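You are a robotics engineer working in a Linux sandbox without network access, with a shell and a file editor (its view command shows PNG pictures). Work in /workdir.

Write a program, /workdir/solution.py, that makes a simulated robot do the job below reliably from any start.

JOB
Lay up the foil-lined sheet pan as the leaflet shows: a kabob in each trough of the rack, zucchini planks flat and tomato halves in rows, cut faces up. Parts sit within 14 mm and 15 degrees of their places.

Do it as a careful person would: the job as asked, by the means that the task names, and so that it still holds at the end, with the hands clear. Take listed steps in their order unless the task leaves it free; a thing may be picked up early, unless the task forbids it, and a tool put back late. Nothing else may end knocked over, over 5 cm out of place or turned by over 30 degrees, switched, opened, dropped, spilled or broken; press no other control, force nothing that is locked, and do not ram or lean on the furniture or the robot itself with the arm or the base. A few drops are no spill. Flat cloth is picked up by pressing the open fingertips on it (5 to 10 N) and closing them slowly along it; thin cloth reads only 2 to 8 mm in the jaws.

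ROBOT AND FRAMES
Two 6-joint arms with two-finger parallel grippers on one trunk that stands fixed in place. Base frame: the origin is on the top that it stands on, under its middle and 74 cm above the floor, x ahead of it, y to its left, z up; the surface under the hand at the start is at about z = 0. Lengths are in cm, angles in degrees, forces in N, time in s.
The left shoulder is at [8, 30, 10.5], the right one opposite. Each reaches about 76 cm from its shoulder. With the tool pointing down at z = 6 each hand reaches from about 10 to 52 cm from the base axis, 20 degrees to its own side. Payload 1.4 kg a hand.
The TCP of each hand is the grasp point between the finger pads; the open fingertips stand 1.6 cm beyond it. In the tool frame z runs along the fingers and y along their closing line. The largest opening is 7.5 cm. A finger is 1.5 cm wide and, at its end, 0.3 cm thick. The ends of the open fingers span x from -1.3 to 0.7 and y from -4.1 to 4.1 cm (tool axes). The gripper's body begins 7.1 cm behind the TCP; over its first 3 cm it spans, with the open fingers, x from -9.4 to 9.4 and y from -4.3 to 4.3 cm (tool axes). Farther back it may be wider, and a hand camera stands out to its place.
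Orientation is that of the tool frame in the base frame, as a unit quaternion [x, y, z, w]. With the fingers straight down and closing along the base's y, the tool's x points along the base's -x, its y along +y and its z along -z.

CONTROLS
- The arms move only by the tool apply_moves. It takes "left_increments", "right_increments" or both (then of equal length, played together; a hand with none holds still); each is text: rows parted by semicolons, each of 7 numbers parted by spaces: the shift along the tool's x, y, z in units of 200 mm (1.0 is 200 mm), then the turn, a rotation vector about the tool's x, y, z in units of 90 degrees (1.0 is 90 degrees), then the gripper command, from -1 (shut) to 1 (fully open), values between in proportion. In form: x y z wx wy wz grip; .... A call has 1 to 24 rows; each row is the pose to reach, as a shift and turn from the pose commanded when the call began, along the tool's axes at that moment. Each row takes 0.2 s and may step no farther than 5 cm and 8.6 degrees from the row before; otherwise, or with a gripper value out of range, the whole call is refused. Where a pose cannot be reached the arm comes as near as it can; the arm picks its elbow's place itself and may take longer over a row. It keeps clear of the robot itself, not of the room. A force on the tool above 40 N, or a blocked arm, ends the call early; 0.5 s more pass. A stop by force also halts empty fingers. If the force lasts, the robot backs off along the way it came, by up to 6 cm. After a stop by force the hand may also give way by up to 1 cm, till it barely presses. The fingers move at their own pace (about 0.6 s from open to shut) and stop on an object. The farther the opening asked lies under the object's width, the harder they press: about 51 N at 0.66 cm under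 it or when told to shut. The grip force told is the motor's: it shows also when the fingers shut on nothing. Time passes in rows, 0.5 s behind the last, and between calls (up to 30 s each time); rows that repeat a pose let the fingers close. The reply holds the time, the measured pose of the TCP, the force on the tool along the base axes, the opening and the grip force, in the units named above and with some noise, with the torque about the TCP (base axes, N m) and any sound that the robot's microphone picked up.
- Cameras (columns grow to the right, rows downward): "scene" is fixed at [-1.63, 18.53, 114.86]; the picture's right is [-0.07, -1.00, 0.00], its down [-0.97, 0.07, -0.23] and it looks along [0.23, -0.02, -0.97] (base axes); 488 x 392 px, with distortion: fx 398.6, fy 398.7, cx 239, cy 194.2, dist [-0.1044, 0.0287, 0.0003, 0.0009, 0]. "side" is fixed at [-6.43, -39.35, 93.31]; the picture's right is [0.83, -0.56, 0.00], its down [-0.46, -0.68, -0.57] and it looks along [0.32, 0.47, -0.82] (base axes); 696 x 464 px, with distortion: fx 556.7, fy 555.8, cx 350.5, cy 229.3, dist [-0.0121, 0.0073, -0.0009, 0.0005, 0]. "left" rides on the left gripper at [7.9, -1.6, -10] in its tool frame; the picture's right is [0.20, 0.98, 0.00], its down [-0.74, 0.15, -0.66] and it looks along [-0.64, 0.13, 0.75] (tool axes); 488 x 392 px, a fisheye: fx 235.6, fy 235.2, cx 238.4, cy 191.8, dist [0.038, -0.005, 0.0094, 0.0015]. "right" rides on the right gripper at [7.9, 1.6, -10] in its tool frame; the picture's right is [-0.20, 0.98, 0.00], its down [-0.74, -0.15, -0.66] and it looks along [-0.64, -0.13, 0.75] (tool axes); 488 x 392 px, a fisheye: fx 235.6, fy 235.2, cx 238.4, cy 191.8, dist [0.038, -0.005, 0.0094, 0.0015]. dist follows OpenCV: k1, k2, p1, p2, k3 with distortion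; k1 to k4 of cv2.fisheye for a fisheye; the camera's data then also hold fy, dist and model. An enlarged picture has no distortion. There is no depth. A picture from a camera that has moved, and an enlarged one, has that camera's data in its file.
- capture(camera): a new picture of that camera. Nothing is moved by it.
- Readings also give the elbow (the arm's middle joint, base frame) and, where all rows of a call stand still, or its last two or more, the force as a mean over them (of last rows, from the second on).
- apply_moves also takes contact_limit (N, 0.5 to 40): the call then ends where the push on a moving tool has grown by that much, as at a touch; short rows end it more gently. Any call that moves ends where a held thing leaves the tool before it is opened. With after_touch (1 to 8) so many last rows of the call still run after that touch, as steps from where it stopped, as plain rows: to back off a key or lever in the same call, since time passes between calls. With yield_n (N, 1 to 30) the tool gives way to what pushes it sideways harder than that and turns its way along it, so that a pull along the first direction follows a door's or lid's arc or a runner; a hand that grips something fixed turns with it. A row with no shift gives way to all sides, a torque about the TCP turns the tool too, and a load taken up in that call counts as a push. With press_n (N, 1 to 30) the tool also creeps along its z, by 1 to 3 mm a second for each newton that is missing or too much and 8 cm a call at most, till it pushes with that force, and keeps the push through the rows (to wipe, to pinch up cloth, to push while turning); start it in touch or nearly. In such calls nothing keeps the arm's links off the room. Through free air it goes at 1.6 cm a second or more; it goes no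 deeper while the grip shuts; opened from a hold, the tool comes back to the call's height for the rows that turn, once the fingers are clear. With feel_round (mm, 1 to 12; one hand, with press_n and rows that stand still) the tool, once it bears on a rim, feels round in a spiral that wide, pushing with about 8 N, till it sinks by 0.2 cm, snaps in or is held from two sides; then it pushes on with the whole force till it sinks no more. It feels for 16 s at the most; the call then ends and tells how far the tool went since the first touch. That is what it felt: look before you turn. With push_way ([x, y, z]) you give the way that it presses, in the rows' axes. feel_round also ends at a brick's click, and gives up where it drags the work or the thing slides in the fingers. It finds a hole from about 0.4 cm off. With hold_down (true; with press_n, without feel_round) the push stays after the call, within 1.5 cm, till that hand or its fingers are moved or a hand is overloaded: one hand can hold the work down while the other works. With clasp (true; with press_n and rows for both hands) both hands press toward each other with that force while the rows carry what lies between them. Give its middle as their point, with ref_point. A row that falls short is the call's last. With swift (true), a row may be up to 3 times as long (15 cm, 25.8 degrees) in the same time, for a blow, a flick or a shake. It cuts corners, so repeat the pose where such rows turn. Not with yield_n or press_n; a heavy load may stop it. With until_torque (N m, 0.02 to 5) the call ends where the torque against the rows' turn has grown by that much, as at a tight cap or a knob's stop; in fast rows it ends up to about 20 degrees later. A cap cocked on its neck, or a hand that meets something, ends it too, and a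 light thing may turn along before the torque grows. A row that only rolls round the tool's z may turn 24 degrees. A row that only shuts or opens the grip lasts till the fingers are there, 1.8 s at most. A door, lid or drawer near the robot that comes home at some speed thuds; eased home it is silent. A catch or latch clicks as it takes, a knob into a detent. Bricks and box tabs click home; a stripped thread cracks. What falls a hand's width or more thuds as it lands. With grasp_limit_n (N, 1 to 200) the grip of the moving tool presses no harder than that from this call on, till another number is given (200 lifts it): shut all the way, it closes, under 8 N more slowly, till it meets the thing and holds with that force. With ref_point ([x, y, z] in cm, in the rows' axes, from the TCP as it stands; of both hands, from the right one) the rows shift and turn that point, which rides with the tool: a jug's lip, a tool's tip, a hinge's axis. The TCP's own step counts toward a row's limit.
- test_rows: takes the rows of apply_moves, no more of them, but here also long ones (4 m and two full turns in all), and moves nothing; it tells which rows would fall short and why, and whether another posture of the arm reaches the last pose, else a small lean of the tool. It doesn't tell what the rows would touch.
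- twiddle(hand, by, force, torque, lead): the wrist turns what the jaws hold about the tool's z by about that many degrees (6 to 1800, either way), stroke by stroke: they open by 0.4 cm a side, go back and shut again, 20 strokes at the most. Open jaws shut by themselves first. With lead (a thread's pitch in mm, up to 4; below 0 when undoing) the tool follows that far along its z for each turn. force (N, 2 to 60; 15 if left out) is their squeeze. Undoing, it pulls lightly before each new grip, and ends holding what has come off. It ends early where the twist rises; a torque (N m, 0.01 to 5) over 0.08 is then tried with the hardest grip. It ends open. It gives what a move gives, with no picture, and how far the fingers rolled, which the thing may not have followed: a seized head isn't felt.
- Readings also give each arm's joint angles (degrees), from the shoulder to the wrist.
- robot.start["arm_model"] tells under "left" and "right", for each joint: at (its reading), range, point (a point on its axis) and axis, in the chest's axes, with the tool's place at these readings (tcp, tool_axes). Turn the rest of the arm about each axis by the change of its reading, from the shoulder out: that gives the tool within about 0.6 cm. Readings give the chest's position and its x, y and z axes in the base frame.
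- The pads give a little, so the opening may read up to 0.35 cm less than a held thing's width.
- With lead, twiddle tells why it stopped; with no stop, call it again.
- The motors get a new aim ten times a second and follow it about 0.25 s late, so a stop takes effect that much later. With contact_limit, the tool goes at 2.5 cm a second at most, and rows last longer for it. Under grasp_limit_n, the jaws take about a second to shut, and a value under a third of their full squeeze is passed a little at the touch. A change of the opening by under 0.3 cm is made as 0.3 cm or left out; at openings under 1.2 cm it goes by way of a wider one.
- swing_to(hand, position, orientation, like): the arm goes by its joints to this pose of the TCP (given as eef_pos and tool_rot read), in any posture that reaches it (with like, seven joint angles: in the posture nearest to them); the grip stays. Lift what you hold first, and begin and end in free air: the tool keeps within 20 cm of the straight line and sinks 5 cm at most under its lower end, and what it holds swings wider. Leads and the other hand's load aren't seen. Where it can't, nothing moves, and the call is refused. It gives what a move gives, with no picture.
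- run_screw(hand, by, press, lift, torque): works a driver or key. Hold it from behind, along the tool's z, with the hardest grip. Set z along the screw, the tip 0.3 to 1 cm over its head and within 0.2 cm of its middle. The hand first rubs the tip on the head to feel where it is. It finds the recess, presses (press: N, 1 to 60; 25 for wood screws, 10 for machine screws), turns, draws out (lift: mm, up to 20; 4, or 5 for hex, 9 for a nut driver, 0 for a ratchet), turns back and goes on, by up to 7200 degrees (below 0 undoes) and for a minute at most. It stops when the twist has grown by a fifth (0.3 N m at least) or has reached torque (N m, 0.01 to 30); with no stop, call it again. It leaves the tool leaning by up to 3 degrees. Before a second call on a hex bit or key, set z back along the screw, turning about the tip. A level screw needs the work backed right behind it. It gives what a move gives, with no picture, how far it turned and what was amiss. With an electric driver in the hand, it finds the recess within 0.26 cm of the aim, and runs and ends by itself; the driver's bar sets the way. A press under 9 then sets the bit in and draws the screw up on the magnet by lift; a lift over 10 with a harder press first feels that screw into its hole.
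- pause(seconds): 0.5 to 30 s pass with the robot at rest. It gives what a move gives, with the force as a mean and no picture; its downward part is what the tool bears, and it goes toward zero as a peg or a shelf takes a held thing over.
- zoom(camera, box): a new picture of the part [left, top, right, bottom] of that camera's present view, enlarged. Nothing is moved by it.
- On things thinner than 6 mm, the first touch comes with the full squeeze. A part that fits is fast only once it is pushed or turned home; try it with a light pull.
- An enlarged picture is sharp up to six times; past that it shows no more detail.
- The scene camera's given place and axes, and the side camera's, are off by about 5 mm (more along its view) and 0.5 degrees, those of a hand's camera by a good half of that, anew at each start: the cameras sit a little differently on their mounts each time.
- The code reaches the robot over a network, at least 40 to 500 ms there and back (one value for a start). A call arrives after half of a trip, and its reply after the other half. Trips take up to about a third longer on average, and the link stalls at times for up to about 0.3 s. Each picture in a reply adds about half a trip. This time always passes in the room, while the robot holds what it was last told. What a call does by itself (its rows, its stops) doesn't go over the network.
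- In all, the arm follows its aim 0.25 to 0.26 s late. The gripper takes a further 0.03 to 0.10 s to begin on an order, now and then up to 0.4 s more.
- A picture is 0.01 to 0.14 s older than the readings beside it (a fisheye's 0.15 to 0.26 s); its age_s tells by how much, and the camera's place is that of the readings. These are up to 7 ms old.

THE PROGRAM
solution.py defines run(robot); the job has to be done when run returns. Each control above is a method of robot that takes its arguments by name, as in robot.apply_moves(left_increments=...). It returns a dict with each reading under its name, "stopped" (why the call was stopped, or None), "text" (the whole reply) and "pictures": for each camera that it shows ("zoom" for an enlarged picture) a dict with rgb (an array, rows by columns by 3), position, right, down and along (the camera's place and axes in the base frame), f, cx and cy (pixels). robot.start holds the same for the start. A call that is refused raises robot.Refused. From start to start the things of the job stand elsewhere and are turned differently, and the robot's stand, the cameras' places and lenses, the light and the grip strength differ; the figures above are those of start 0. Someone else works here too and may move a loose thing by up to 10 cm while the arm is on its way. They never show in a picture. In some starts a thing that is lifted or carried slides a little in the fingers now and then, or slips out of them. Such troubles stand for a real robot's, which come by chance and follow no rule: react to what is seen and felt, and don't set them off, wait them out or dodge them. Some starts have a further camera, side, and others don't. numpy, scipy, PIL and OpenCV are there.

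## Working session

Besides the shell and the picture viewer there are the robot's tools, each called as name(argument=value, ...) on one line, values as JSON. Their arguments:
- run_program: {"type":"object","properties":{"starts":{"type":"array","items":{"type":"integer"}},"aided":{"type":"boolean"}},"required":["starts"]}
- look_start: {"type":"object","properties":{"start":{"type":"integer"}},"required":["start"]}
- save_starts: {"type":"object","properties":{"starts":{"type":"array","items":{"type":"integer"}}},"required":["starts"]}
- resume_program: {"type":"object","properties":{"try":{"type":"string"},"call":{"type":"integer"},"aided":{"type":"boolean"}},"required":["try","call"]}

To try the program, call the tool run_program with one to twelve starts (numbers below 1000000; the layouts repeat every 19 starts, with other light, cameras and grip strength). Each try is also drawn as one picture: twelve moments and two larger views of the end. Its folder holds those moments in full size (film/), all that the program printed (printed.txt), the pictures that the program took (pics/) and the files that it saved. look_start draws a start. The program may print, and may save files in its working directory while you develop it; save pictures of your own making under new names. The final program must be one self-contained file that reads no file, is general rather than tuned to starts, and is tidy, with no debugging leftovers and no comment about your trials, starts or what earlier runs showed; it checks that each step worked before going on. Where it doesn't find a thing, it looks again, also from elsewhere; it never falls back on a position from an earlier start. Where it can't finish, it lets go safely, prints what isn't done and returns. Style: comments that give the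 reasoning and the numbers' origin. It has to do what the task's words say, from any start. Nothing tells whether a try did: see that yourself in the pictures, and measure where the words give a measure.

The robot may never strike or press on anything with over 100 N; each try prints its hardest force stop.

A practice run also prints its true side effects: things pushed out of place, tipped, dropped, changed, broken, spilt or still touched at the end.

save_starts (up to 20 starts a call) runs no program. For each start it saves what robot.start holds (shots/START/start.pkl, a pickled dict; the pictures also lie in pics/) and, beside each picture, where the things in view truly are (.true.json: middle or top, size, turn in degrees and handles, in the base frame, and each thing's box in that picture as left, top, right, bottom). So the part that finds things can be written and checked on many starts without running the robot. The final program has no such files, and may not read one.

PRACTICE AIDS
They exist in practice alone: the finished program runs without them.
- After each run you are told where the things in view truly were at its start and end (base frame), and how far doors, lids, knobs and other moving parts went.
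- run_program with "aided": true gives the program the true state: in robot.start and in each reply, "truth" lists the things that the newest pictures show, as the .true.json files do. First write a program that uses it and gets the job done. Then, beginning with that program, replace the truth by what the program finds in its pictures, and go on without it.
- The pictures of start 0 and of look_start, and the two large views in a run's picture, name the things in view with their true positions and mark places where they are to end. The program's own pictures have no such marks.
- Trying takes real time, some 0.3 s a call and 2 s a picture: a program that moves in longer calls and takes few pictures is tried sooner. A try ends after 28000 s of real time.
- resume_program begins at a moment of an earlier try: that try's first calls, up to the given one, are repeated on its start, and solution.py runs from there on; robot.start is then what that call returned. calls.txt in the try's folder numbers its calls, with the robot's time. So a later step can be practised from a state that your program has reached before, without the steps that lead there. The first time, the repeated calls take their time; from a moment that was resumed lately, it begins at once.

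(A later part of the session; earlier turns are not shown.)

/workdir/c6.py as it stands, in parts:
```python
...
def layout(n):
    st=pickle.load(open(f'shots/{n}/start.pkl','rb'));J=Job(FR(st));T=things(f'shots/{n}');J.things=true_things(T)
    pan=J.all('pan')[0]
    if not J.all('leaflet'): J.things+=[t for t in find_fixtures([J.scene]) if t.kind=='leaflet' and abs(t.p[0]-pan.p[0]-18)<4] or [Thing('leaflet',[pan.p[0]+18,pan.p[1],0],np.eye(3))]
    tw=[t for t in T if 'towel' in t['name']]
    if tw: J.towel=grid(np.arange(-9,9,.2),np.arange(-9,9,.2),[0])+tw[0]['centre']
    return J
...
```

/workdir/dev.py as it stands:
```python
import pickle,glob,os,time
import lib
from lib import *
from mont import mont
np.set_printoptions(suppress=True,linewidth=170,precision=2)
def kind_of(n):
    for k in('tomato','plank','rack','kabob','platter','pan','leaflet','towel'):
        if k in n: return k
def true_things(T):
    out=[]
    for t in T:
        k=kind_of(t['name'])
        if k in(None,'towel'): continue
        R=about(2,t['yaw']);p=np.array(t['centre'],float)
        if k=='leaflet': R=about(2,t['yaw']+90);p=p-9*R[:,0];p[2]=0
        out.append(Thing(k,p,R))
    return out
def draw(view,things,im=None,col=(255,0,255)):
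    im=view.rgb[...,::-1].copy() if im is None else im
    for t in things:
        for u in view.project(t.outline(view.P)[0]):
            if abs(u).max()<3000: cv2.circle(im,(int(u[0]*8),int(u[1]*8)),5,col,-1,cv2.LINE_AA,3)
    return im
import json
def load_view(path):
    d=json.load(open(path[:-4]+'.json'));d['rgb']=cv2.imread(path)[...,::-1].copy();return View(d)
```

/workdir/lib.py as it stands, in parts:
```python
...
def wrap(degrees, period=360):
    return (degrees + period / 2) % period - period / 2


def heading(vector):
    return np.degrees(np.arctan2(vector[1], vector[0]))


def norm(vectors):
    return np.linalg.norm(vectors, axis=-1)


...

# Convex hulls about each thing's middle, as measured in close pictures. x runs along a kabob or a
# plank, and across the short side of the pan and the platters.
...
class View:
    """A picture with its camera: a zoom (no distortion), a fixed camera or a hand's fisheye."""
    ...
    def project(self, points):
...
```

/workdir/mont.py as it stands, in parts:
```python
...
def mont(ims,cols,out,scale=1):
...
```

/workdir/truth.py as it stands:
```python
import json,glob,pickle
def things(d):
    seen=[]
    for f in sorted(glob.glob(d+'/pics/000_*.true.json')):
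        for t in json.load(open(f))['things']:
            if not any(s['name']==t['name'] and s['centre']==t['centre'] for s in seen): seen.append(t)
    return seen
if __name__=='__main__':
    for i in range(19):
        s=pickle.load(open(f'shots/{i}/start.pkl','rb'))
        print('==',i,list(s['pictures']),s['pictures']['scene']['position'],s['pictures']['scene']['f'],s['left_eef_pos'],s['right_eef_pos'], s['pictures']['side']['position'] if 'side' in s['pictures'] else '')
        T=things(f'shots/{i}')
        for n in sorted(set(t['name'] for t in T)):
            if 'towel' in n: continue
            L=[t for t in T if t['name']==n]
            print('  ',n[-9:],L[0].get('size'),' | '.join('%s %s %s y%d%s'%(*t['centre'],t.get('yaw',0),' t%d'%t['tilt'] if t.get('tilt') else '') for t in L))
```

```bash
cd /workdir; cat > solution.py <<'E'
def run(robot):
    def mv(ws,**k):
        return robot.apply_moves(right_increments='; '.join('0 0 0 0 0 0 %f'%(2*w/7.5-1) for w in ws),**k)
    def s(r): return '%.2f/%.1f'%(r['right_grip_width'],r['right_gripper_force'])
    mv([7.5],grasp_limit_n=200)
    for w0,aim,n in ((6.6,4.6,6),(5.0,4.6,6),(6.6,4.5,12),(5.0,4.5,12),(4.9,4.5,12),(4.8,4.5,12)):
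        out=[]
        for i in range(n):
            a=mv([w0])['right_grip_width'];r=mv([aim]);out.append(s(r)+(','+s(mv([aim]*3)) if i%4==0 else ''))
        print(w0,a,aim,*out)
    mv([6])
E
```

```text
(no output)
```

resume_program(try="011_start14", call=390)

```text
start 14: the program ran to its end; ended at 819 s after 138 calls; force stops 0; side effects: none; picture: runs/015_start14/film.png
truly, at the start (base frame, cm): foil-lined sheet pan middle [37.6, 8.1, 1.2], turned 6.0 degrees; kabob rack middle [31.6, 39.2, 1.7], turned 1.0 degrees; shaped beef kabob middle [41.4, 62.8, 1.5], turned -58.0 degrees; zucchini plank middle [13.5, 1.7, 0.9], turned -101.0 degrees; shaped beef kabob middle [45.3, 42.1, 1.9], turned -1.0 degrees; zucchini plank middle [36.1, -18.4, 1.3], turned -93.0 degrees; shaped beef kabob middle [46.0, 36.7, 1.9], turned 3.0 degrees; zucchini plank middle [42.7, -19.2, 1.3], turned -88.0 degrees; shaped beef kabob middle [63.1, 39.7, 1.5], turned -120.0 degrees; zucchini plank middle [49.3, -18.4, 1.3], turned -95.0 degrees; tomato half middle [30.9, -29.5, 1.6], turned -90.0 degrees; tomato half middle [62.9, -20.8, 1.2], turned 15.0 degrees; tomato half middle [59.9, -36.0, 1.2], turned 34.0 degrees; vegetable platter middle [39.4, -23.5, 0.6], turned -90.0 degrees; meat platter middle [38.4, 39.3, 0.6], turned -89.0 degrees; checked tea towel middle [35.6, -54.0, 1.8], its own corners [[32.6, -46.0, 0.1], [26.8, -51.8, 1.8], [42.5, -64.5, 0.1], [49.5, -49.7, 0.1]], 33% lying open
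truly, at the end (base frame, cm): foil-lined sheet pan middle [37.6, 8.1, 1.2], turned 6.0 degrees; kabob rack middle [36.9, 15.8, 1.7], turned -84.0 degrees; shaped beef kabob middle [34.5, 15.4, 2.9], turned -84.0 degrees; zucchini plank middle [45.5, 4.8, 1.3], turned -84.0 degrees; shaped beef kabob middle [39.2, 15.9, 2.9], turned -84.0 degrees; zucchini plank middle [40.7, 4.4, 1.3], turned -84.0 degrees; shaped beef kabob middle [44.2, 16.3, 2.9], turned -84.0 degrees; zucchini plank middle [35.9, 3.9, 1.3], turned -84.0 degrees; shaped beef kabob middle [29.9, 14.8, 2.9], turned 96.0 degrees; zucchini plank middle [31.0, 3.4, 1.3], turned 96.0 degrees; tomato half middle [45.6, -3.5, 1.6], turned -166.0 degrees; tomato half middle [62.8, -20.3, 1.2], turned 14.0 degrees; tomato half middle [59.9, -36.0, 1.2], turned 34.0 degrees; vegetable platter middle [39.4, -23.5, 0.6], turned -90.0 degrees; leaflet middle [64.9, 8.0, 13.3], turned -90.0 degrees; checked tea towel middle [35.6, -54.0, 1.8], its own corners [[32.6, -46.0, 0.1], [26.8, -51.8, 1.8], [42.5, -64.5, 0.1], [49.5, -49.7, 0.1]], 33% lying open
6.6 6.6 4.6 4.63/1.4,4.63/2.0 4.49/3.8 4.62/1.7 4.46/4.5 4.58/1.8,4.60/1.4 4.62/1.8
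5.0 5.03 4.6 4.48/3.5,4.49/3.2 4.62/1.4 4.48/4.4 4.60/1.2 4.63/1.0,4.63/1.2 4.48/4.0
6.6 6.61 4.5 4.54/3.0,4.54/2.9 4.42/5.7 4.55/2.6 4.51/2.4 4.33/9.1,4.33/9.2 4.42/5.5 4.33/9.2 4.42/5.3 4.40/6.0,4.40/5.6 4.55/2.4 4.51/3.2 5.48/0.0
5.0 5.05 4.5 4.55/1.5,4.56/2.2 4.52/2.8 4.33/8.9 4.40/6.4 4.55/2.2,4.55/2.4 4.51/2.9 4.33/8.9 4.42/5.3 4.33/9.3,4.33/9.0 4.40/5.6 4.55/2.6 4.51/3.6
4.9 4.93 4.5 4.33/9.2,4.33/9.0 4.40/5.8 4.55/2.2 4.51/2.8 4.33/8.9,4.33/9.3 4.42/5.6 4.40/6.0 4.55/3.0 4.51/3.0,4.51/3.4 4.52/3.0 4.33/9.1 4.42/5.6
4.8 4.82 4.5 4.40/6.4,4.40/6.4 4.55/2.8 4.49/3.7 4.48/3.9 4.54/3.0,4.54/2.7 4.42/6.0 4.34/8.7 4.42/5.1 4.51/3.2,4.51/3.5 4.33/9.3 4.42/5.6 4.40/6.4
```

```bash
cd /workdir; cat > solution.py <<'E'
import numpy as np
def run(robot):
    def mv(ws,**k):
        return robot.apply_moves(left_increments='; '.join('0 0 0 0 0 0 %f'%(2*w/7.5-1) for w in ws),**k)
    rng=np.random.default_rng(0);out=[];t=mv([5.],grasp_limit_n=200)['time_s']
    for i in range(40):
        for w in (round(rng.uniform(4.8,5.6),2),round(rng.uniform(4.3,4.6),2)):
            r=mv([w]);out.append('%.2f>%.2f(%.1f)'%(w,r['left_grip_width'],r['time_s']-t));t=r['time_s']
    print(*out)
E
```

```text
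(no output)
```

resume_program(try="011_start14", call=390)

```text
start 14: the program ran to its end; ended at 748 s after 81 calls; force stops 0; side effects: none; picture: runs/016_start14/film.png
truly, at the start (base frame, cm): foil-lined sheet pan middle [37.6, 8.1, 1.2], turned 6.0 degrees; kabob rack middle [31.6, 39.2, 1.7], turned 1.0 degrees; shaped beef kabob middle [41.4, 62.8, 1.5], turned -58.0 degrees; zucchini plank middle [13.5, 1.7, 0.9], turned -101.0 degrees; shaped beef kabob middle [45.3, 42.1, 1.9], turned -1.0 degrees; zucchini plank middle [36.1, -18.4, 1.3], turned -93.0 degrees; shaped beef kabob middle [46.0, 36.7, 1.9], turned 3.0 degrees; zucchini plank middle [42.7, -19.2, 1.3], turned -88.0 degrees; shaped beef kabob middle [63.1, 39.7, 1.5], turned -120.0 degrees; zucchini plank middle [49.3, -18.4, 1.3], turned -95.0 degrees; tomato half middle [30.9, -29.5, 1.6], turned -90.0 degrees; tomato half middle [62.9, -20.8, 1.2], turned 15.0 degrees; tomato half middle [59.9, -36.0, 1.2], turned 34.0 degrees; vegetable platter middle [39.4, -23.5, 0.6], turned -90.0 degrees; meat platter middle [38.4, 39.3, 0.6], turned -89.0 degrees; checked tea towel middle [35.6, -54.0, 1.8], its own corners [[32.6, -46.0, 0.1], [26.8, -51.8, 1.8], [42.5, -64.5, 0.1], [49.5, -49.7, 0.1]], 33% lying open
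truly, at the end (base frame, cm): foil-lined sheet pan middle [37.6, 8.1, 1.2], turned 6.0 degrees; kabob rack middle [36.9, 15.8, 1.7], turned -84.0 degrees; shaped beef kabob middle [34.5, 15.4, 2.9], turned -84.0 degrees; zucchini plank middle [45.5, 4.8, 1.3], turned -84.0 degrees; shaped beef kabob middle [39.2, 15.9, 2.9], turned -84.0 degrees; zucchini plank middle [40.7, 4.4, 1.3], turned -84.0 degrees; shaped beef kabob middle [44.2, 16.3, 2.9], turned -84.0 degrees; zucchini plank middle [35.9, 3.9, 1.3], turned -84.0 degrees; shaped beef kabob middle [29.9, 14.8, 2.9], turned 96.0 degrees; zucchini plank middle [31.0, 3.4, 1.3], turned 96.0 degrees; tomato half middle [45.6, -3.5, 1.6], turned -166.0 degrees; tomato half middle [62.9, -20.8, 1.2], turned 15.0 degrees; tomato half middle [59.9, -36.0, 1.2], turned 34.0 degrees; vegetable platter middle [39.4, -23.5, 0.6], turned -90.0 degrees; leaflet middle [64.9, 8.0, 13.3], turned -90.0 degrees; checked tea towel middle [35.6, -54.0, 1.8], its own corners [[32.6, -46.0, 0.1], [26.8, -51.8, 1.8], [42.5, -64.5, 0.1], [49.5, -49.7, 0.1]], 33% lying open
5.31>5.29(1.4) 4.38>4.39(1.0) 4.83>4.79(0.9) 4.30>4.30(1.1) 5.45>5.50(1.0) 4.57>4.58(1.1) 5.29>5.29(1.1) 4.52>4.49(0.8) 5.23>5.18(1.1) 4.58>4.58(1.0) 5.45>5.50(1.1) 4.30>4.30(1.0) 5.49>5.50(1.1) 4.31>4.30(1.0) 5.38>5.39(1.1) 4.35>4.39(1.0) 5.49>5.50(1.1) 4.46>4.49(1.4) 5.04>4.99(1.1) 4.43>4.39(1.0) 4.82>4.79(1.1) 4.34>4.30(1.1) 5.34>5.29(1.0) 4.49>4.49(1.1) 5.29>5.29(1.0) 4.42>4.39(1.1) 5.60>5.59(1.0) 4.59>4.58(1.1) 5.35>5.39(1.0) 4.50>4.49(1.1) 5.35>5.39(1.1) 4.42>4.39(1.1) 4.91>4.90(1.0) 4.52>4.49(1.4) 5.22>5.18(1.0) 4.39>4.39(0.9) 5.19>5.18(1.1) 4.57>4.58(0.8) 5.55>5.59(1.1) 4.41>4.39(1.0) 5.26>5.29(1.1) 4.40>4.39(1.1) 5.28>5.29(0.8) 4.40>4.39(1.0) 5.11>5.09(0.9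) 4.57>4.58(1.0) 4.98>4.99(1.4) 4.49>4.49(1.0) 4.87>4.90(1.4) 4.55>4.58(1.3) 5.43>5.39(1.1) 4.37>4.39(1.1) 5.50>5.50(1.0) 4.32>4.30(1.1) 5.07>5.09(1.0) 4.35>4.39(1.1) 5.16>5.18(1.0) 4.54>4.49(1.1) 4.98>4.99(1.0) 4.32>4.30(1.0) 5.12>5.09(1.1) 4.36>4.39(1.0) 4.87>4.90(0.9) 4.47>4.49(1.0) 5.04>4.99(0.9) 4.50>4.49(1.0) 4.96>4.99(0.9) 4.58>4.58(1.0) 5.09>5.09(0.9) 4.33>4.30(1.0) 5.30>5.29(0.9) 4.58>4.58(0.9) 5.15>5.18(1.1) 4.59>4.58(1.1) 5.20>5.18(1.1) 4.43>4.39(1.0) 5.30>5.29(0.9) 4.60>4.58(1.1) 5.56>5.59(0.8) 4.44>4.39(1.1)
```

```bash
cd /workdir; cat > solution.py <<'E'
def run(robot):
    def mv(ws,**k):
        return robot.apply_moves(right_increments='; '.join('0 0 0 0 0 0 %f'%(2*w/7.5-1) for w in ws),**k)
    def s(r): return '%.2f/%.1f'%(r['right_grip_width'],r['right_gripper_force'])
    mv([7.5],grasp_limit_n=200)
    for w0,aim,n in ((6.6,4.6,6),(5.0,4.6,6),(6.6,4.5,8),(5.5,4.5,8),(5.0,4.5,8),(4.9,4.5,8),(4.8,4.5,8),(5.4,4.4,6)):
        out=[]
        for i in range(n):
            mv([7.5]);a=mv([w0])['right_grip_width'];r=mv([aim]);out.append('%.2f>'%a+s(r))
        print(aim,*out)
    mv([6])
E
```

```text
(no output)
```

resume_program(try="011_start14", call=390)

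```text
start 14: the program ran to its end; ended at 851 s after 176 calls; force stops 0; side effects: none; picture: runs/017_start14/film.png
truly, at the start (base frame, cm): foil-lined sheet pan middle [37.6, 8.1, 1.2], turned 6.0 degrees; kabob rack middle [31.6, 39.2, 1.7], turned 1.0 degrees; shaped beef kabob middle [41.4, 62.8, 1.5], turned -58.0 degrees; zucchini plank middle [13.5, 1.7, 0.9], turned -101.0 degrees; shaped beef kabob middle [45.3, 42.1, 1.9], turned -1.0 degrees; zucchini plank middle [36.1, -18.4, 1.3], turned -93.0 degrees; shaped beef kabob middle [46.0, 36.7, 1.9], turned 3.0 degrees; zucchini plank middle [42.7, -19.2, 1.3], turned -88.0 degrees; shaped beef kabob middle [63.1, 39.7, 1.5], turned -120.0 degrees; zucchini plank middle [49.3, -18.4, 1.3], turned -95.0 degrees; tomato half middle [30.9, -29.5, 1.6], turned -90.0 degrees; tomato half middle [62.9, -20.8, 1.2], turned 15.0 degrees; tomato half middle [59.9, -36.0, 1.2], turned 34.0 degrees; vegetable platter middle [39.4, -23.5, 0.6], turned -90.0 degrees; meat platter middle [38.4, 39.3, 0.6], turned -89.0 degrees; checked tea towel middle [35.6, -54.0, 1.8], its own corners [[32.6, -46.0, 0.1], [26.8, -51.8, 1.8], [42.5, -64.5, 0.1], [49.5, -49.7, 0.1]], 33% lying open
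truly, at the end (base frame, cm): foil-lined sheet pan middle [37.6, 8.1, 1.2], turned 6.0 degrees; kabob rack middle [36.9, 15.8, 1.7], turned -84.0 degrees; shaped beef kabob middle [34.5, 15.4, 2.9], turned -84.0 degrees; zucchini plank middle [45.5, 4.8, 1.3], turned -84.0 degrees; shaped beef kabob middle [39.2, 15.9, 2.9], turned -84.0 degrees; zucchini plank middle [40.7, 4.4, 1.3], turned -84.0 degrees; shaped beef kabob middle [44.2, 16.3, 2.9], turned -84.0 degrees; zucchini plank middle [35.9, 3.9, 1.3], turned -84.0 degrees; shaped beef kabob middle [29.9, 14.8, 2.9], turned 96.0 degrees; zucchini plank middle [31.0, 3.4, 1.3], turned 96.0 degrees; tomato half middle [45.6, -3.5, 1.6], turned -166.0 degrees; tomato half middle [63.9, -20.1, 1.2], turned 13.0 degrees; tomato half middle [59.9, -36.0, 1.2], turned 34.0 degrees; vegetable platter middle [39.4, -23.5, 0.6], turned -90.0 degrees; leaflet middle [64.9, 8.0, 13.3], turned -90.0 degrees; checked tea towel middle [35.6, -54.0, 1.8], its own corners [[32.6, -46.0, 0.1], [26.8, -51.8, 1.8], [42.5, -64.5, 0.1], [49.5, -49.7, 0.1]], 33% lying open
4.6 6.60>4.63/1.6 6.60>4.63/2.0 6.60>4.63/1.9 6.60>4.63/1.3 6.60>4.63/1.3 6.60>4.63/1.4
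4.6 5.00>4.63/1.1 5.00>4.63/1.6 5.00>4.63/1.2 5.00>4.63/1.6 5.00>4.63/1.6 5.00>4.63/1.8
4.5 6.60>4.56/2.6 6.56>4.52/3.9 6.60>4.55/2.6 6.55>4.52/3.5 6.60>4.55/2.8 6.56>4.52/3.7 6.60>4.55/2.6 6.56>4.52/3.4
4.5 5.50>4.55/2.6 5.45>4.52/3.7 5.50>4.55/2.7 5.50>4.55/2.2 5.50>4.55/2.5 5.45>4.51/3.4 5.50>4.55/2.5 5.50>4.55/2.5
4.5 5.00>4.55/2.5 5.00>4.55/2.0 5.00>4.55/2.4 5.00>4.55/3.2 5.00>4.55/2.5 5.00>4.55/2.0 5.00>4.55/2.6 5.00>4.55/2.5
4.5 4.90>4.55/2.5 4.90>4.55/2.8 4.90>4.55/2.5 4.90>4.55/3.2 4.90>4.55/2.5 4.90>4.55/2.5 4.90>4.55/2.6 4.90>4.55/2.4
4.5 4.80>4.55/2.8 4.80>4.55/2.2 4.80>4.55/1.9 4.80>4.55/2.5 4.80>4.55/2.8 4.80>4.55/2.6 4.80>4.55/2.2 4.80>4.55/2.6
4.4 5.40>4.48/3.9 5.38>4.46/4.4 5.36>4.45/5.2 5.40>4.48/4.6 5.38>4.46/4.4 5.36>4.44/4.3
```

```bash
cd /workdir; grep -B3 "175 shut\|234 shut" runs/011_start14/log.txt | cut -c1-120; cat > solution.py <<'E'
def run(robot):
    def mv(ws,**k):
        return robot.apply_moves(left_increments='; '.join('0 0 0 0 0 0 %f'%(2*w/7.5-1) for w in ws),**k)
    def s(r): return '%.2f/%.1f'%(r['left_grip_width'],r['left_gripper_force'])
    mv([7.5],grasp_limit_n=200)
    W=3.1 if robot.start['left_eef_pos'][1]>40 else 3.7
    def g(aim):
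        mv([7.5]);mv([W+1.5]);return s(mv([aim]))
    for d in (-.1,0,.1,.1,.1,.2,.2,.2,.3,.1,.4,.1,.5,.1,.6,.1,1,.1):
        print('%.1f:'%(W-d),g(W-d),end='  ')
    print()
    g(W-.1)
    for i in range(10):
        mv([W+.6]);a=mv([W+.2])['left_grip_width'];print('%.2f>'%a+s(mv([W-.1])),end=' ')
    mv([6])
E
```

```text
 282 166   seen kabob [39.93 62.85  1.56] m [-0.06  0.1   0.01 -0.12 -0.05 -0.43] support 0.75
 287 170   at [ 0.03  0.12 -0.06] F [0.1, -0.1, -0.2]
 290 173   at [-0.12 -0.07 -0.29] F [1.9, 1.0, 0.0]
 294 175 shut 3.04 3.2
--
 394 229   seen plank [12.45  1.76  1.03] m [ 0.04  0.05  0.13 -0.14 -0.35  0.85] support 0.81
 397 231   at [ 0.13 -0.08  0.08] F [-0.2, -1.2, 0.8]
 398 232   at [ 0.06 -0.08  0.01] F [1.0, 0.8, 0.7]
 402 234 shut 3.59 4.4
```

resume_program(try="011_start14", call=173)

```text
start 14: the program ran to its end; ended at 390 s after 89 calls; force stops 0; side effects: none; picture: runs/018_start14/film.png
truly, at the start (base frame, cm): foil-lined sheet pan middle [37.6, 8.1, 1.2], turned 6.0 degrees; kabob rack middle [31.6, 39.2, 1.7], turned 1.0 degrees; shaped beef kabob middle [41.4, 62.8, 1.5], turned -58.0 degrees; zucchini plank middle [13.5, 1.7, 0.9], turned -101.0 degrees; shaped beef kabob middle [45.3, 42.1, 1.9], turned -1.0 degrees; zucchini plank middle [36.1, -18.4, 1.3], turned -93.0 degrees; shaped beef kabob middle [46.0, 36.7, 1.9], turned 3.0 degrees; zucchini plank middle [42.7, -19.2, 1.3], turned -88.0 degrees; shaped beef kabob middle [63.1, 39.7, 1.5], turned -120.0 degrees; zucchini plank middle [49.3, -18.4, 1.3], turned -95.0 degrees; tomato half middle [30.9, -29.5, 1.6], turned -90.0 degrees; tomato half middle [62.9, -20.8, 1.2], turned 15.0 degrees; tomato half middle [59.9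, -36.0, 1.2], turned 34.0 degrees; vegetable platter middle [39.4, -23.5, 0.6], turned -90.0 degrees; meat platter middle [38.4, 39.3, 0.6], turned -89.0 degrees; checked tea towel middle [35.6, -54.0, 1.8], its own corners [[32.6, -46.0, 0.1], [26.8, -51.8, 1.8], [42.5, -64.5, 0.1], [49.5, -49.7, 0.1]], 33% lying open
truly, at the end (base frame, cm): foil-lined sheet pan middle [37.6, 8.1, 1.2], turned 6.0 degrees; kabob rack middle [36.9, 15.8, 1.7], turned -84.0 degrees; shaped beef kabob middle [41.4, 62.8, 1.5], turned -59.0 degrees; zucchini plank middle [13.5, 1.7, 0.9], turned -101.0 degrees; shaped beef kabob middle [39.2, 15.9, 2.9], turned -84.0 degrees; zucchini plank middle [36.1, -18.4, 1.3], turned -93.0 degrees; shaped beef kabob middle [44.2, 16.3, 2.9], turned -84.0 degrees; zucchini plank middle [42.7, -19.2, 1.3], turned -88.0 degrees; shaped beef kabob middle [63.1, 39.7, 1.5], turned -120.0 degrees; zucchini plank middle [49.3, -18.4, 1.3], turned -95.0 degrees; tomato half middle [30.9, -29.5, 1.6], turned -90.0 degrees; tomato half middle [62.9, -20.8, 1.2], turned 15.0 degrees; tomato half middle [59.9, -36.0, 1.2], turned 34.0 degrees; meat platter middle [38.4, 39.3, 0.6], turned -89.0 degrees; checked tea towel middle [35.6, -54.0, 1.8], its own corners [[32.6, -46.0, 0.1], [26.8, -51.8, 1.8], [42.5, -64.5, 0.1], [49.5, -49.7, 0.1]], 33% lying open
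3.2: 3.19/0.0  3.1: 3.10/0.5  3.0: 3.04/3.5  3.0: 3.04/3.1  3.0: 3.04/2.6  2.9: 2.99/6.1  2.9: 2.99/6.6  2.9: 2.99/6.9  2.8: 2.98/8.2  3.0: 3.05/2.5  2.7: 2.93/14.8  3.0: 3.05/2.6  2.6: 2.92/17.6  3.0: 3.04/3.0  2.5: 2.87/25.4  3.0: 3.05/3.0  2.1: 2.69/37.2  3.0: 3.00/0.2  
3.28>2.98/0.1 3.28>2.98/0.1 3.28>2.98/0.0 3.28>2.98/0.3 3.28>2.98/0.1 3.28>2.98/0.1 3.28>2.98/0.3 3.28>2.98/0.5 3.28>2.98/0.0 3.28>2.98/0.0
```

resume_program(try="011_start14", call=232)

```text
start 14: the program ran to its end; ended at 495 s after 89 calls; force stops 0; side effects: none; picture: runs/019_start14/film.png
truly, at the start (base frame, cm): foil-lined sheet pan middle [37.6, 8.1, 1.2], turned 6.0 degrees; kabob rack middle [31.6, 39.2, 1.7], turned 1.0 degrees; shaped beef kabob middle [41.4, 62.8, 1.5], turned -58.0 degrees; zucchini plank middle [13.5, 1.7, 0.9], turned -101.0 degrees; shaped beef kabob middle [45.3, 42.1, 1.9], turned -1.0 degrees; zucchini plank middle [36.1, -18.4, 1.3], turned -93.0 degrees; shaped beef kabob middle [46.0, 36.7, 1.9], turned 3.0 degrees; zucchini plank middle [42.7, -19.2, 1.3], turned -88.0 degrees; shaped beef kabob middle [63.1, 39.7, 1.5], turned -120.0 degrees; zucchini plank middle [49.3, -18.4, 1.3], turned -95.0 degrees; tomato half middle [30.9, -29.5, 1.6], turned -90.0 degrees; tomato half middle [62.9, -20.8, 1.2], turned 15.0 degrees; tomato half middle [59.9, -36.0, 1.2], turned 34.0 degrees; vegetable platter middle [39.4, -23.5, 0.6], turned -90.0 degrees; meat platter middle [38.4, 39.3, 0.6], turned -89.0 degrees; checked tea towel middle [35.6, -54.0, 1.8], its own corners [[32.6, -46.0, 0.1], [26.8, -51.8, 1.8], [42.5, -64.5, 0.1], [49.5, -49.7, 0.1]], 33% lying open
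truly, at the end (base frame, cm): foil-lined sheet pan middle [37.6, 8.1, 1.2], turned 6.0 degrees; kabob rack middle [36.9, 15.8, 1.7], turned -84.0 degrees; shaped beef kabob middle [34.5, 15.4, 2.9], turned -84.0 degrees; zucchini plank middle [13.3, 1.7, 0.9], turned -101.0 degrees; shaped beef kabob middle [39.2, 15.9, 2.9], turned -84.0 degrees; zucchini plank middle [36.1, -18.4, 1.3], turned -93.0 degrees; shaped beef kabob middle [44.2, 16.3, 2.9], turned -84.0 degrees; zucchini plank middle [42.7, -19.2, 1.3], turned -88.0 degrees; shaped beef kabob middle [29.9, 14.8, 2.9], turned 96.0 degrees; zucchini plank middle [49.3, -18.4, 1.3], turned -95.0 degrees; tomato half middle [30.9, -29.5, 1.6], turned -90.0 degrees; tomato half middle [62.9, -20.8, 1.2], turned 15.0 degrees; tomato half middle [59.9, -36.0, 1.2], turned 34.0 degrees; vegetable platter middle [39.4, -23.5, 0.6], turned -90.0 degrees; checked tea towel middle [35.6, -54.0, 1.8], its own corners [[32.6, -46.0, 0.1], [26.8, -51.8, 1.8], [42.5, -64.5, 0.1], [49.5, -49.7, 0.1]], 33% lying open
3.8: 3.80/0.0  3.7: 3.71/0.4  3.6: 3.64/2.3  3.6: 3.64/2.3  3.6: 3.64/1.8  3.5: 3.59/3.9  3.5: 3.58/5.1  3.5: 3.58/5.1  3.4: 3.53/7.9  3.6: 3.64/2.5  3.3: 3.49/10.4  3.6: 3.64/1.6  3.2: 3.44/14.6  3.6: 3.52/7.9  3.1: 3.40/19.3  3.6: 3.64/2.1  2.7: 3.25/31.4  3.6: 3.61/0.8  
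3.91>3.61/0.6 3.91>3.62/0.3 3.92>3.62/0.0 3.92>3.62/0.3 3.92>3.62/0.0 3.92>3.62/0.0 3.94>3.62/0.1 3.94>3.62/0.2 3.94>3.62/0.1 3.94>3.62/0.0
```

```bash
cd /workdir; cat > d1.py <<'E'
from c6 import *
L=[]
for n in range(19):
    J=layout(n);pan=J.all('pan')[0]
    for t in J.things:
        if t.kind in STEPS:
            rs={s:norm((t.p-f)[:2]) for s,f in FOOT_AXIS.items()};s=min(rs,key=rs.get)
            rel=abs(wrap(t.yaw-heading(t.p-FOOT_AXIS[s]),180))
            if rs[s]>55 or rs[s]<17: L.append((round(rs[s],1),n,t.kind,t.p[:2].round(1).tolist(),s[0],int(rel)))
    print(n,pan.p[:2],int(pan.yaw),[(k,len(J.all(k))) for k in STEPS if len(J.all(k))!=COUNT[k]],end=' | ')
print()
for l in sorted(L): print(*l)
E
python3 d1.py; cat rect_leaf.py | head -40
```

```text
0 [25.8 19. ] 1 [] | 1 [33.9  7.5] -3 [] | 2 [35.3  8.7] -6 [] | 3 [39.1 -3.2] -1 [] | 4 [37.1  3.2] 3 [] | 5 [38.6 -2.9] 1 [] | 6 [38.1 -2. ] 3 [] | 7 [39.7 19.5] -4 [] | 8 [36.9 17.2] -3 [] | 9 [37.4  3. ] 0 [] | 10 [33.2 -2.6] 3 [] | 11 [29.4  8.3] 3 [] | 12 [40.2 15.3] 3 [] | 13 [38.2 17.8] 2 [] | 14 [37.6  8.1] 6 [] | 15 [37.8 -1.9] 1 [] | 16 [38.4  6.4] -3 [] | 17 [27.8 -2.9] -4 [] | 18 [32.4 18. ] 0 [] | 
10.3 5 plank [16.2, -28.3] r 55
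13.2 6 plank [15.5, -20.9] r 69
14.2 17 rack [20.1, 28.8] l 4
14.9 10 tomato [6.9, -15.1] r 12
15.6 10 tomato [12.0, -44.4] r 32
15.8 10 rack [21.6, 27.6] l 32
15.9 17 tomato [-2.1, -16.3] r 69
16.3 0 tomato [18.7, -19.8] r 13
16.5 11 plank [20.3, -38.3] r 39
55.2 12 tomato [59.8, -17.6] r 10
55.6 15 plank [61.6, -32.1] r 78
55.7 6 kabob [61.6, 33.5] l 75
55.7 9 tomato [61.1, -21.6] r 45
55.9 5 kabob [61.8, 32.9] l 67
56.3 7 tomato [59.6, -12.9] r 50
56.6 0 kabob [51.0, 64.3] l 64
57.1 7 kabob [57.8, 54.0] l 87
57.6 14 tomato [62.9, -20.8] r 5
57.9 14 kabob [63.1, 39.7] l 50
58.8 7 kabob [50.7, 68.2] l 71
58.8 8 tomato [60.7, -8.5] r 31
59.0 8 kabob [60.9, 51.5] l 74
59.4 12 kabob [61.6, 50.8] l 74
59.5 5 tomato [65.5, -31.0] r 55
59.7 13 kabob [61.5, 52.1] l 23
60.4 2 tomato [66.3, -26.8] r 59
60.5 8 kabob [52.8, 68.3] l 2
62.6 16 tomato [67.7, -19.5] r 47
63.7 2 kabob [68.8, 40.6] l 81
import cv2,numpy as np,json
# rectify the leaflet using its four outer corners in the overview zoom, then the close zoom
for run,cs in (('003_start8',[(107,66),(559,162),(485,452),(92,358)]),('003_start12',[(96,246),(525,16),(607,289),(263,489)])):
    j=json.load(open(f'runs/{run}/pics/001_zoom.json'));j2=json.load(open(f'runs/{run}/pics/002_zoom.json'))
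    im=cv2.imread(f'runs/{run}/pics/001_zoom.png')
    c=np.array(cs,float)/1.3
    R=np.array([j['right'],j['down'],j['along']]);P=np.array(j['position'])
    rays=np.array([[(u-j['cx'])/j['f'],(v-j['cy'])/j['f'],1] for u,v in c])@R
    B=[P+r*(0.1-P[2])/r[2] for r in rays[2:]]
    T=[P+r*(26.5-P[2])/r[2] for r in rays[:2]]
    print(np.round(B,1),np.round(T,1),np.linalg.norm(B[0]-B[1]),np.linalg.norm(T[0]-T[1]),np.linalg.norm(T[0]-B[1]),np.linalg.norm(T[1]-B[0]))
    S=100
    H=cv2.getPerspectiveTransform(np.float32([[0,0],[42,0],[42,29.7],[0,29.7]])*S,np.float32(c))
    K=lambda j:np.array([[j['f'],0,j['cx']],[0,j['f'],j['cy']],[0,0,1]])
    H2=K(j2)@np.linalg.inv(K(j))@H@np.array([[1,0,26.5*S],[0,1,17.5*S],[0,0,1]])
    o=cv2.warpPerspective(cv2.imread(f'runs/{run}/pics/002_zoom.png'),H2,(1550,1150),flags=cv2.WARP_INVERSE_MAP|cv2.INTER_CUBIC)
    cv2.imwrite(f'v/leaf_{run}.png',o)
```

```bash
cd /workdir; cat > d2.py <<'E'
from c6 import *
ims=[]
for n in range(19):
    J=layout(n);st=J.robot.start;L=J.all('leaflet')[0]
    u,v=np.meshgrid(np.linspace(21,-21,250),np.linspace(30.6,0,170))
    P=np.dstack([v*.5,u,v*.866])@L.R.T+L.p
    view=View(st['pictures'].get('side',st['pictures']['scene']))
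    uv=view.project(P).astype(np.float32)
    im=cv2.remap(view.rgb[...,::-1].copy(),uv[...,0],uv[...,1],cv2.INTER_CUBIC);cv2.putText(im,str(n),(2,14),0,.5,(255,0,0),2);ims.append(im)
mont(ims,5,'v/leafs.png')
E
python3 d2.py
```

```text
(no output)
```

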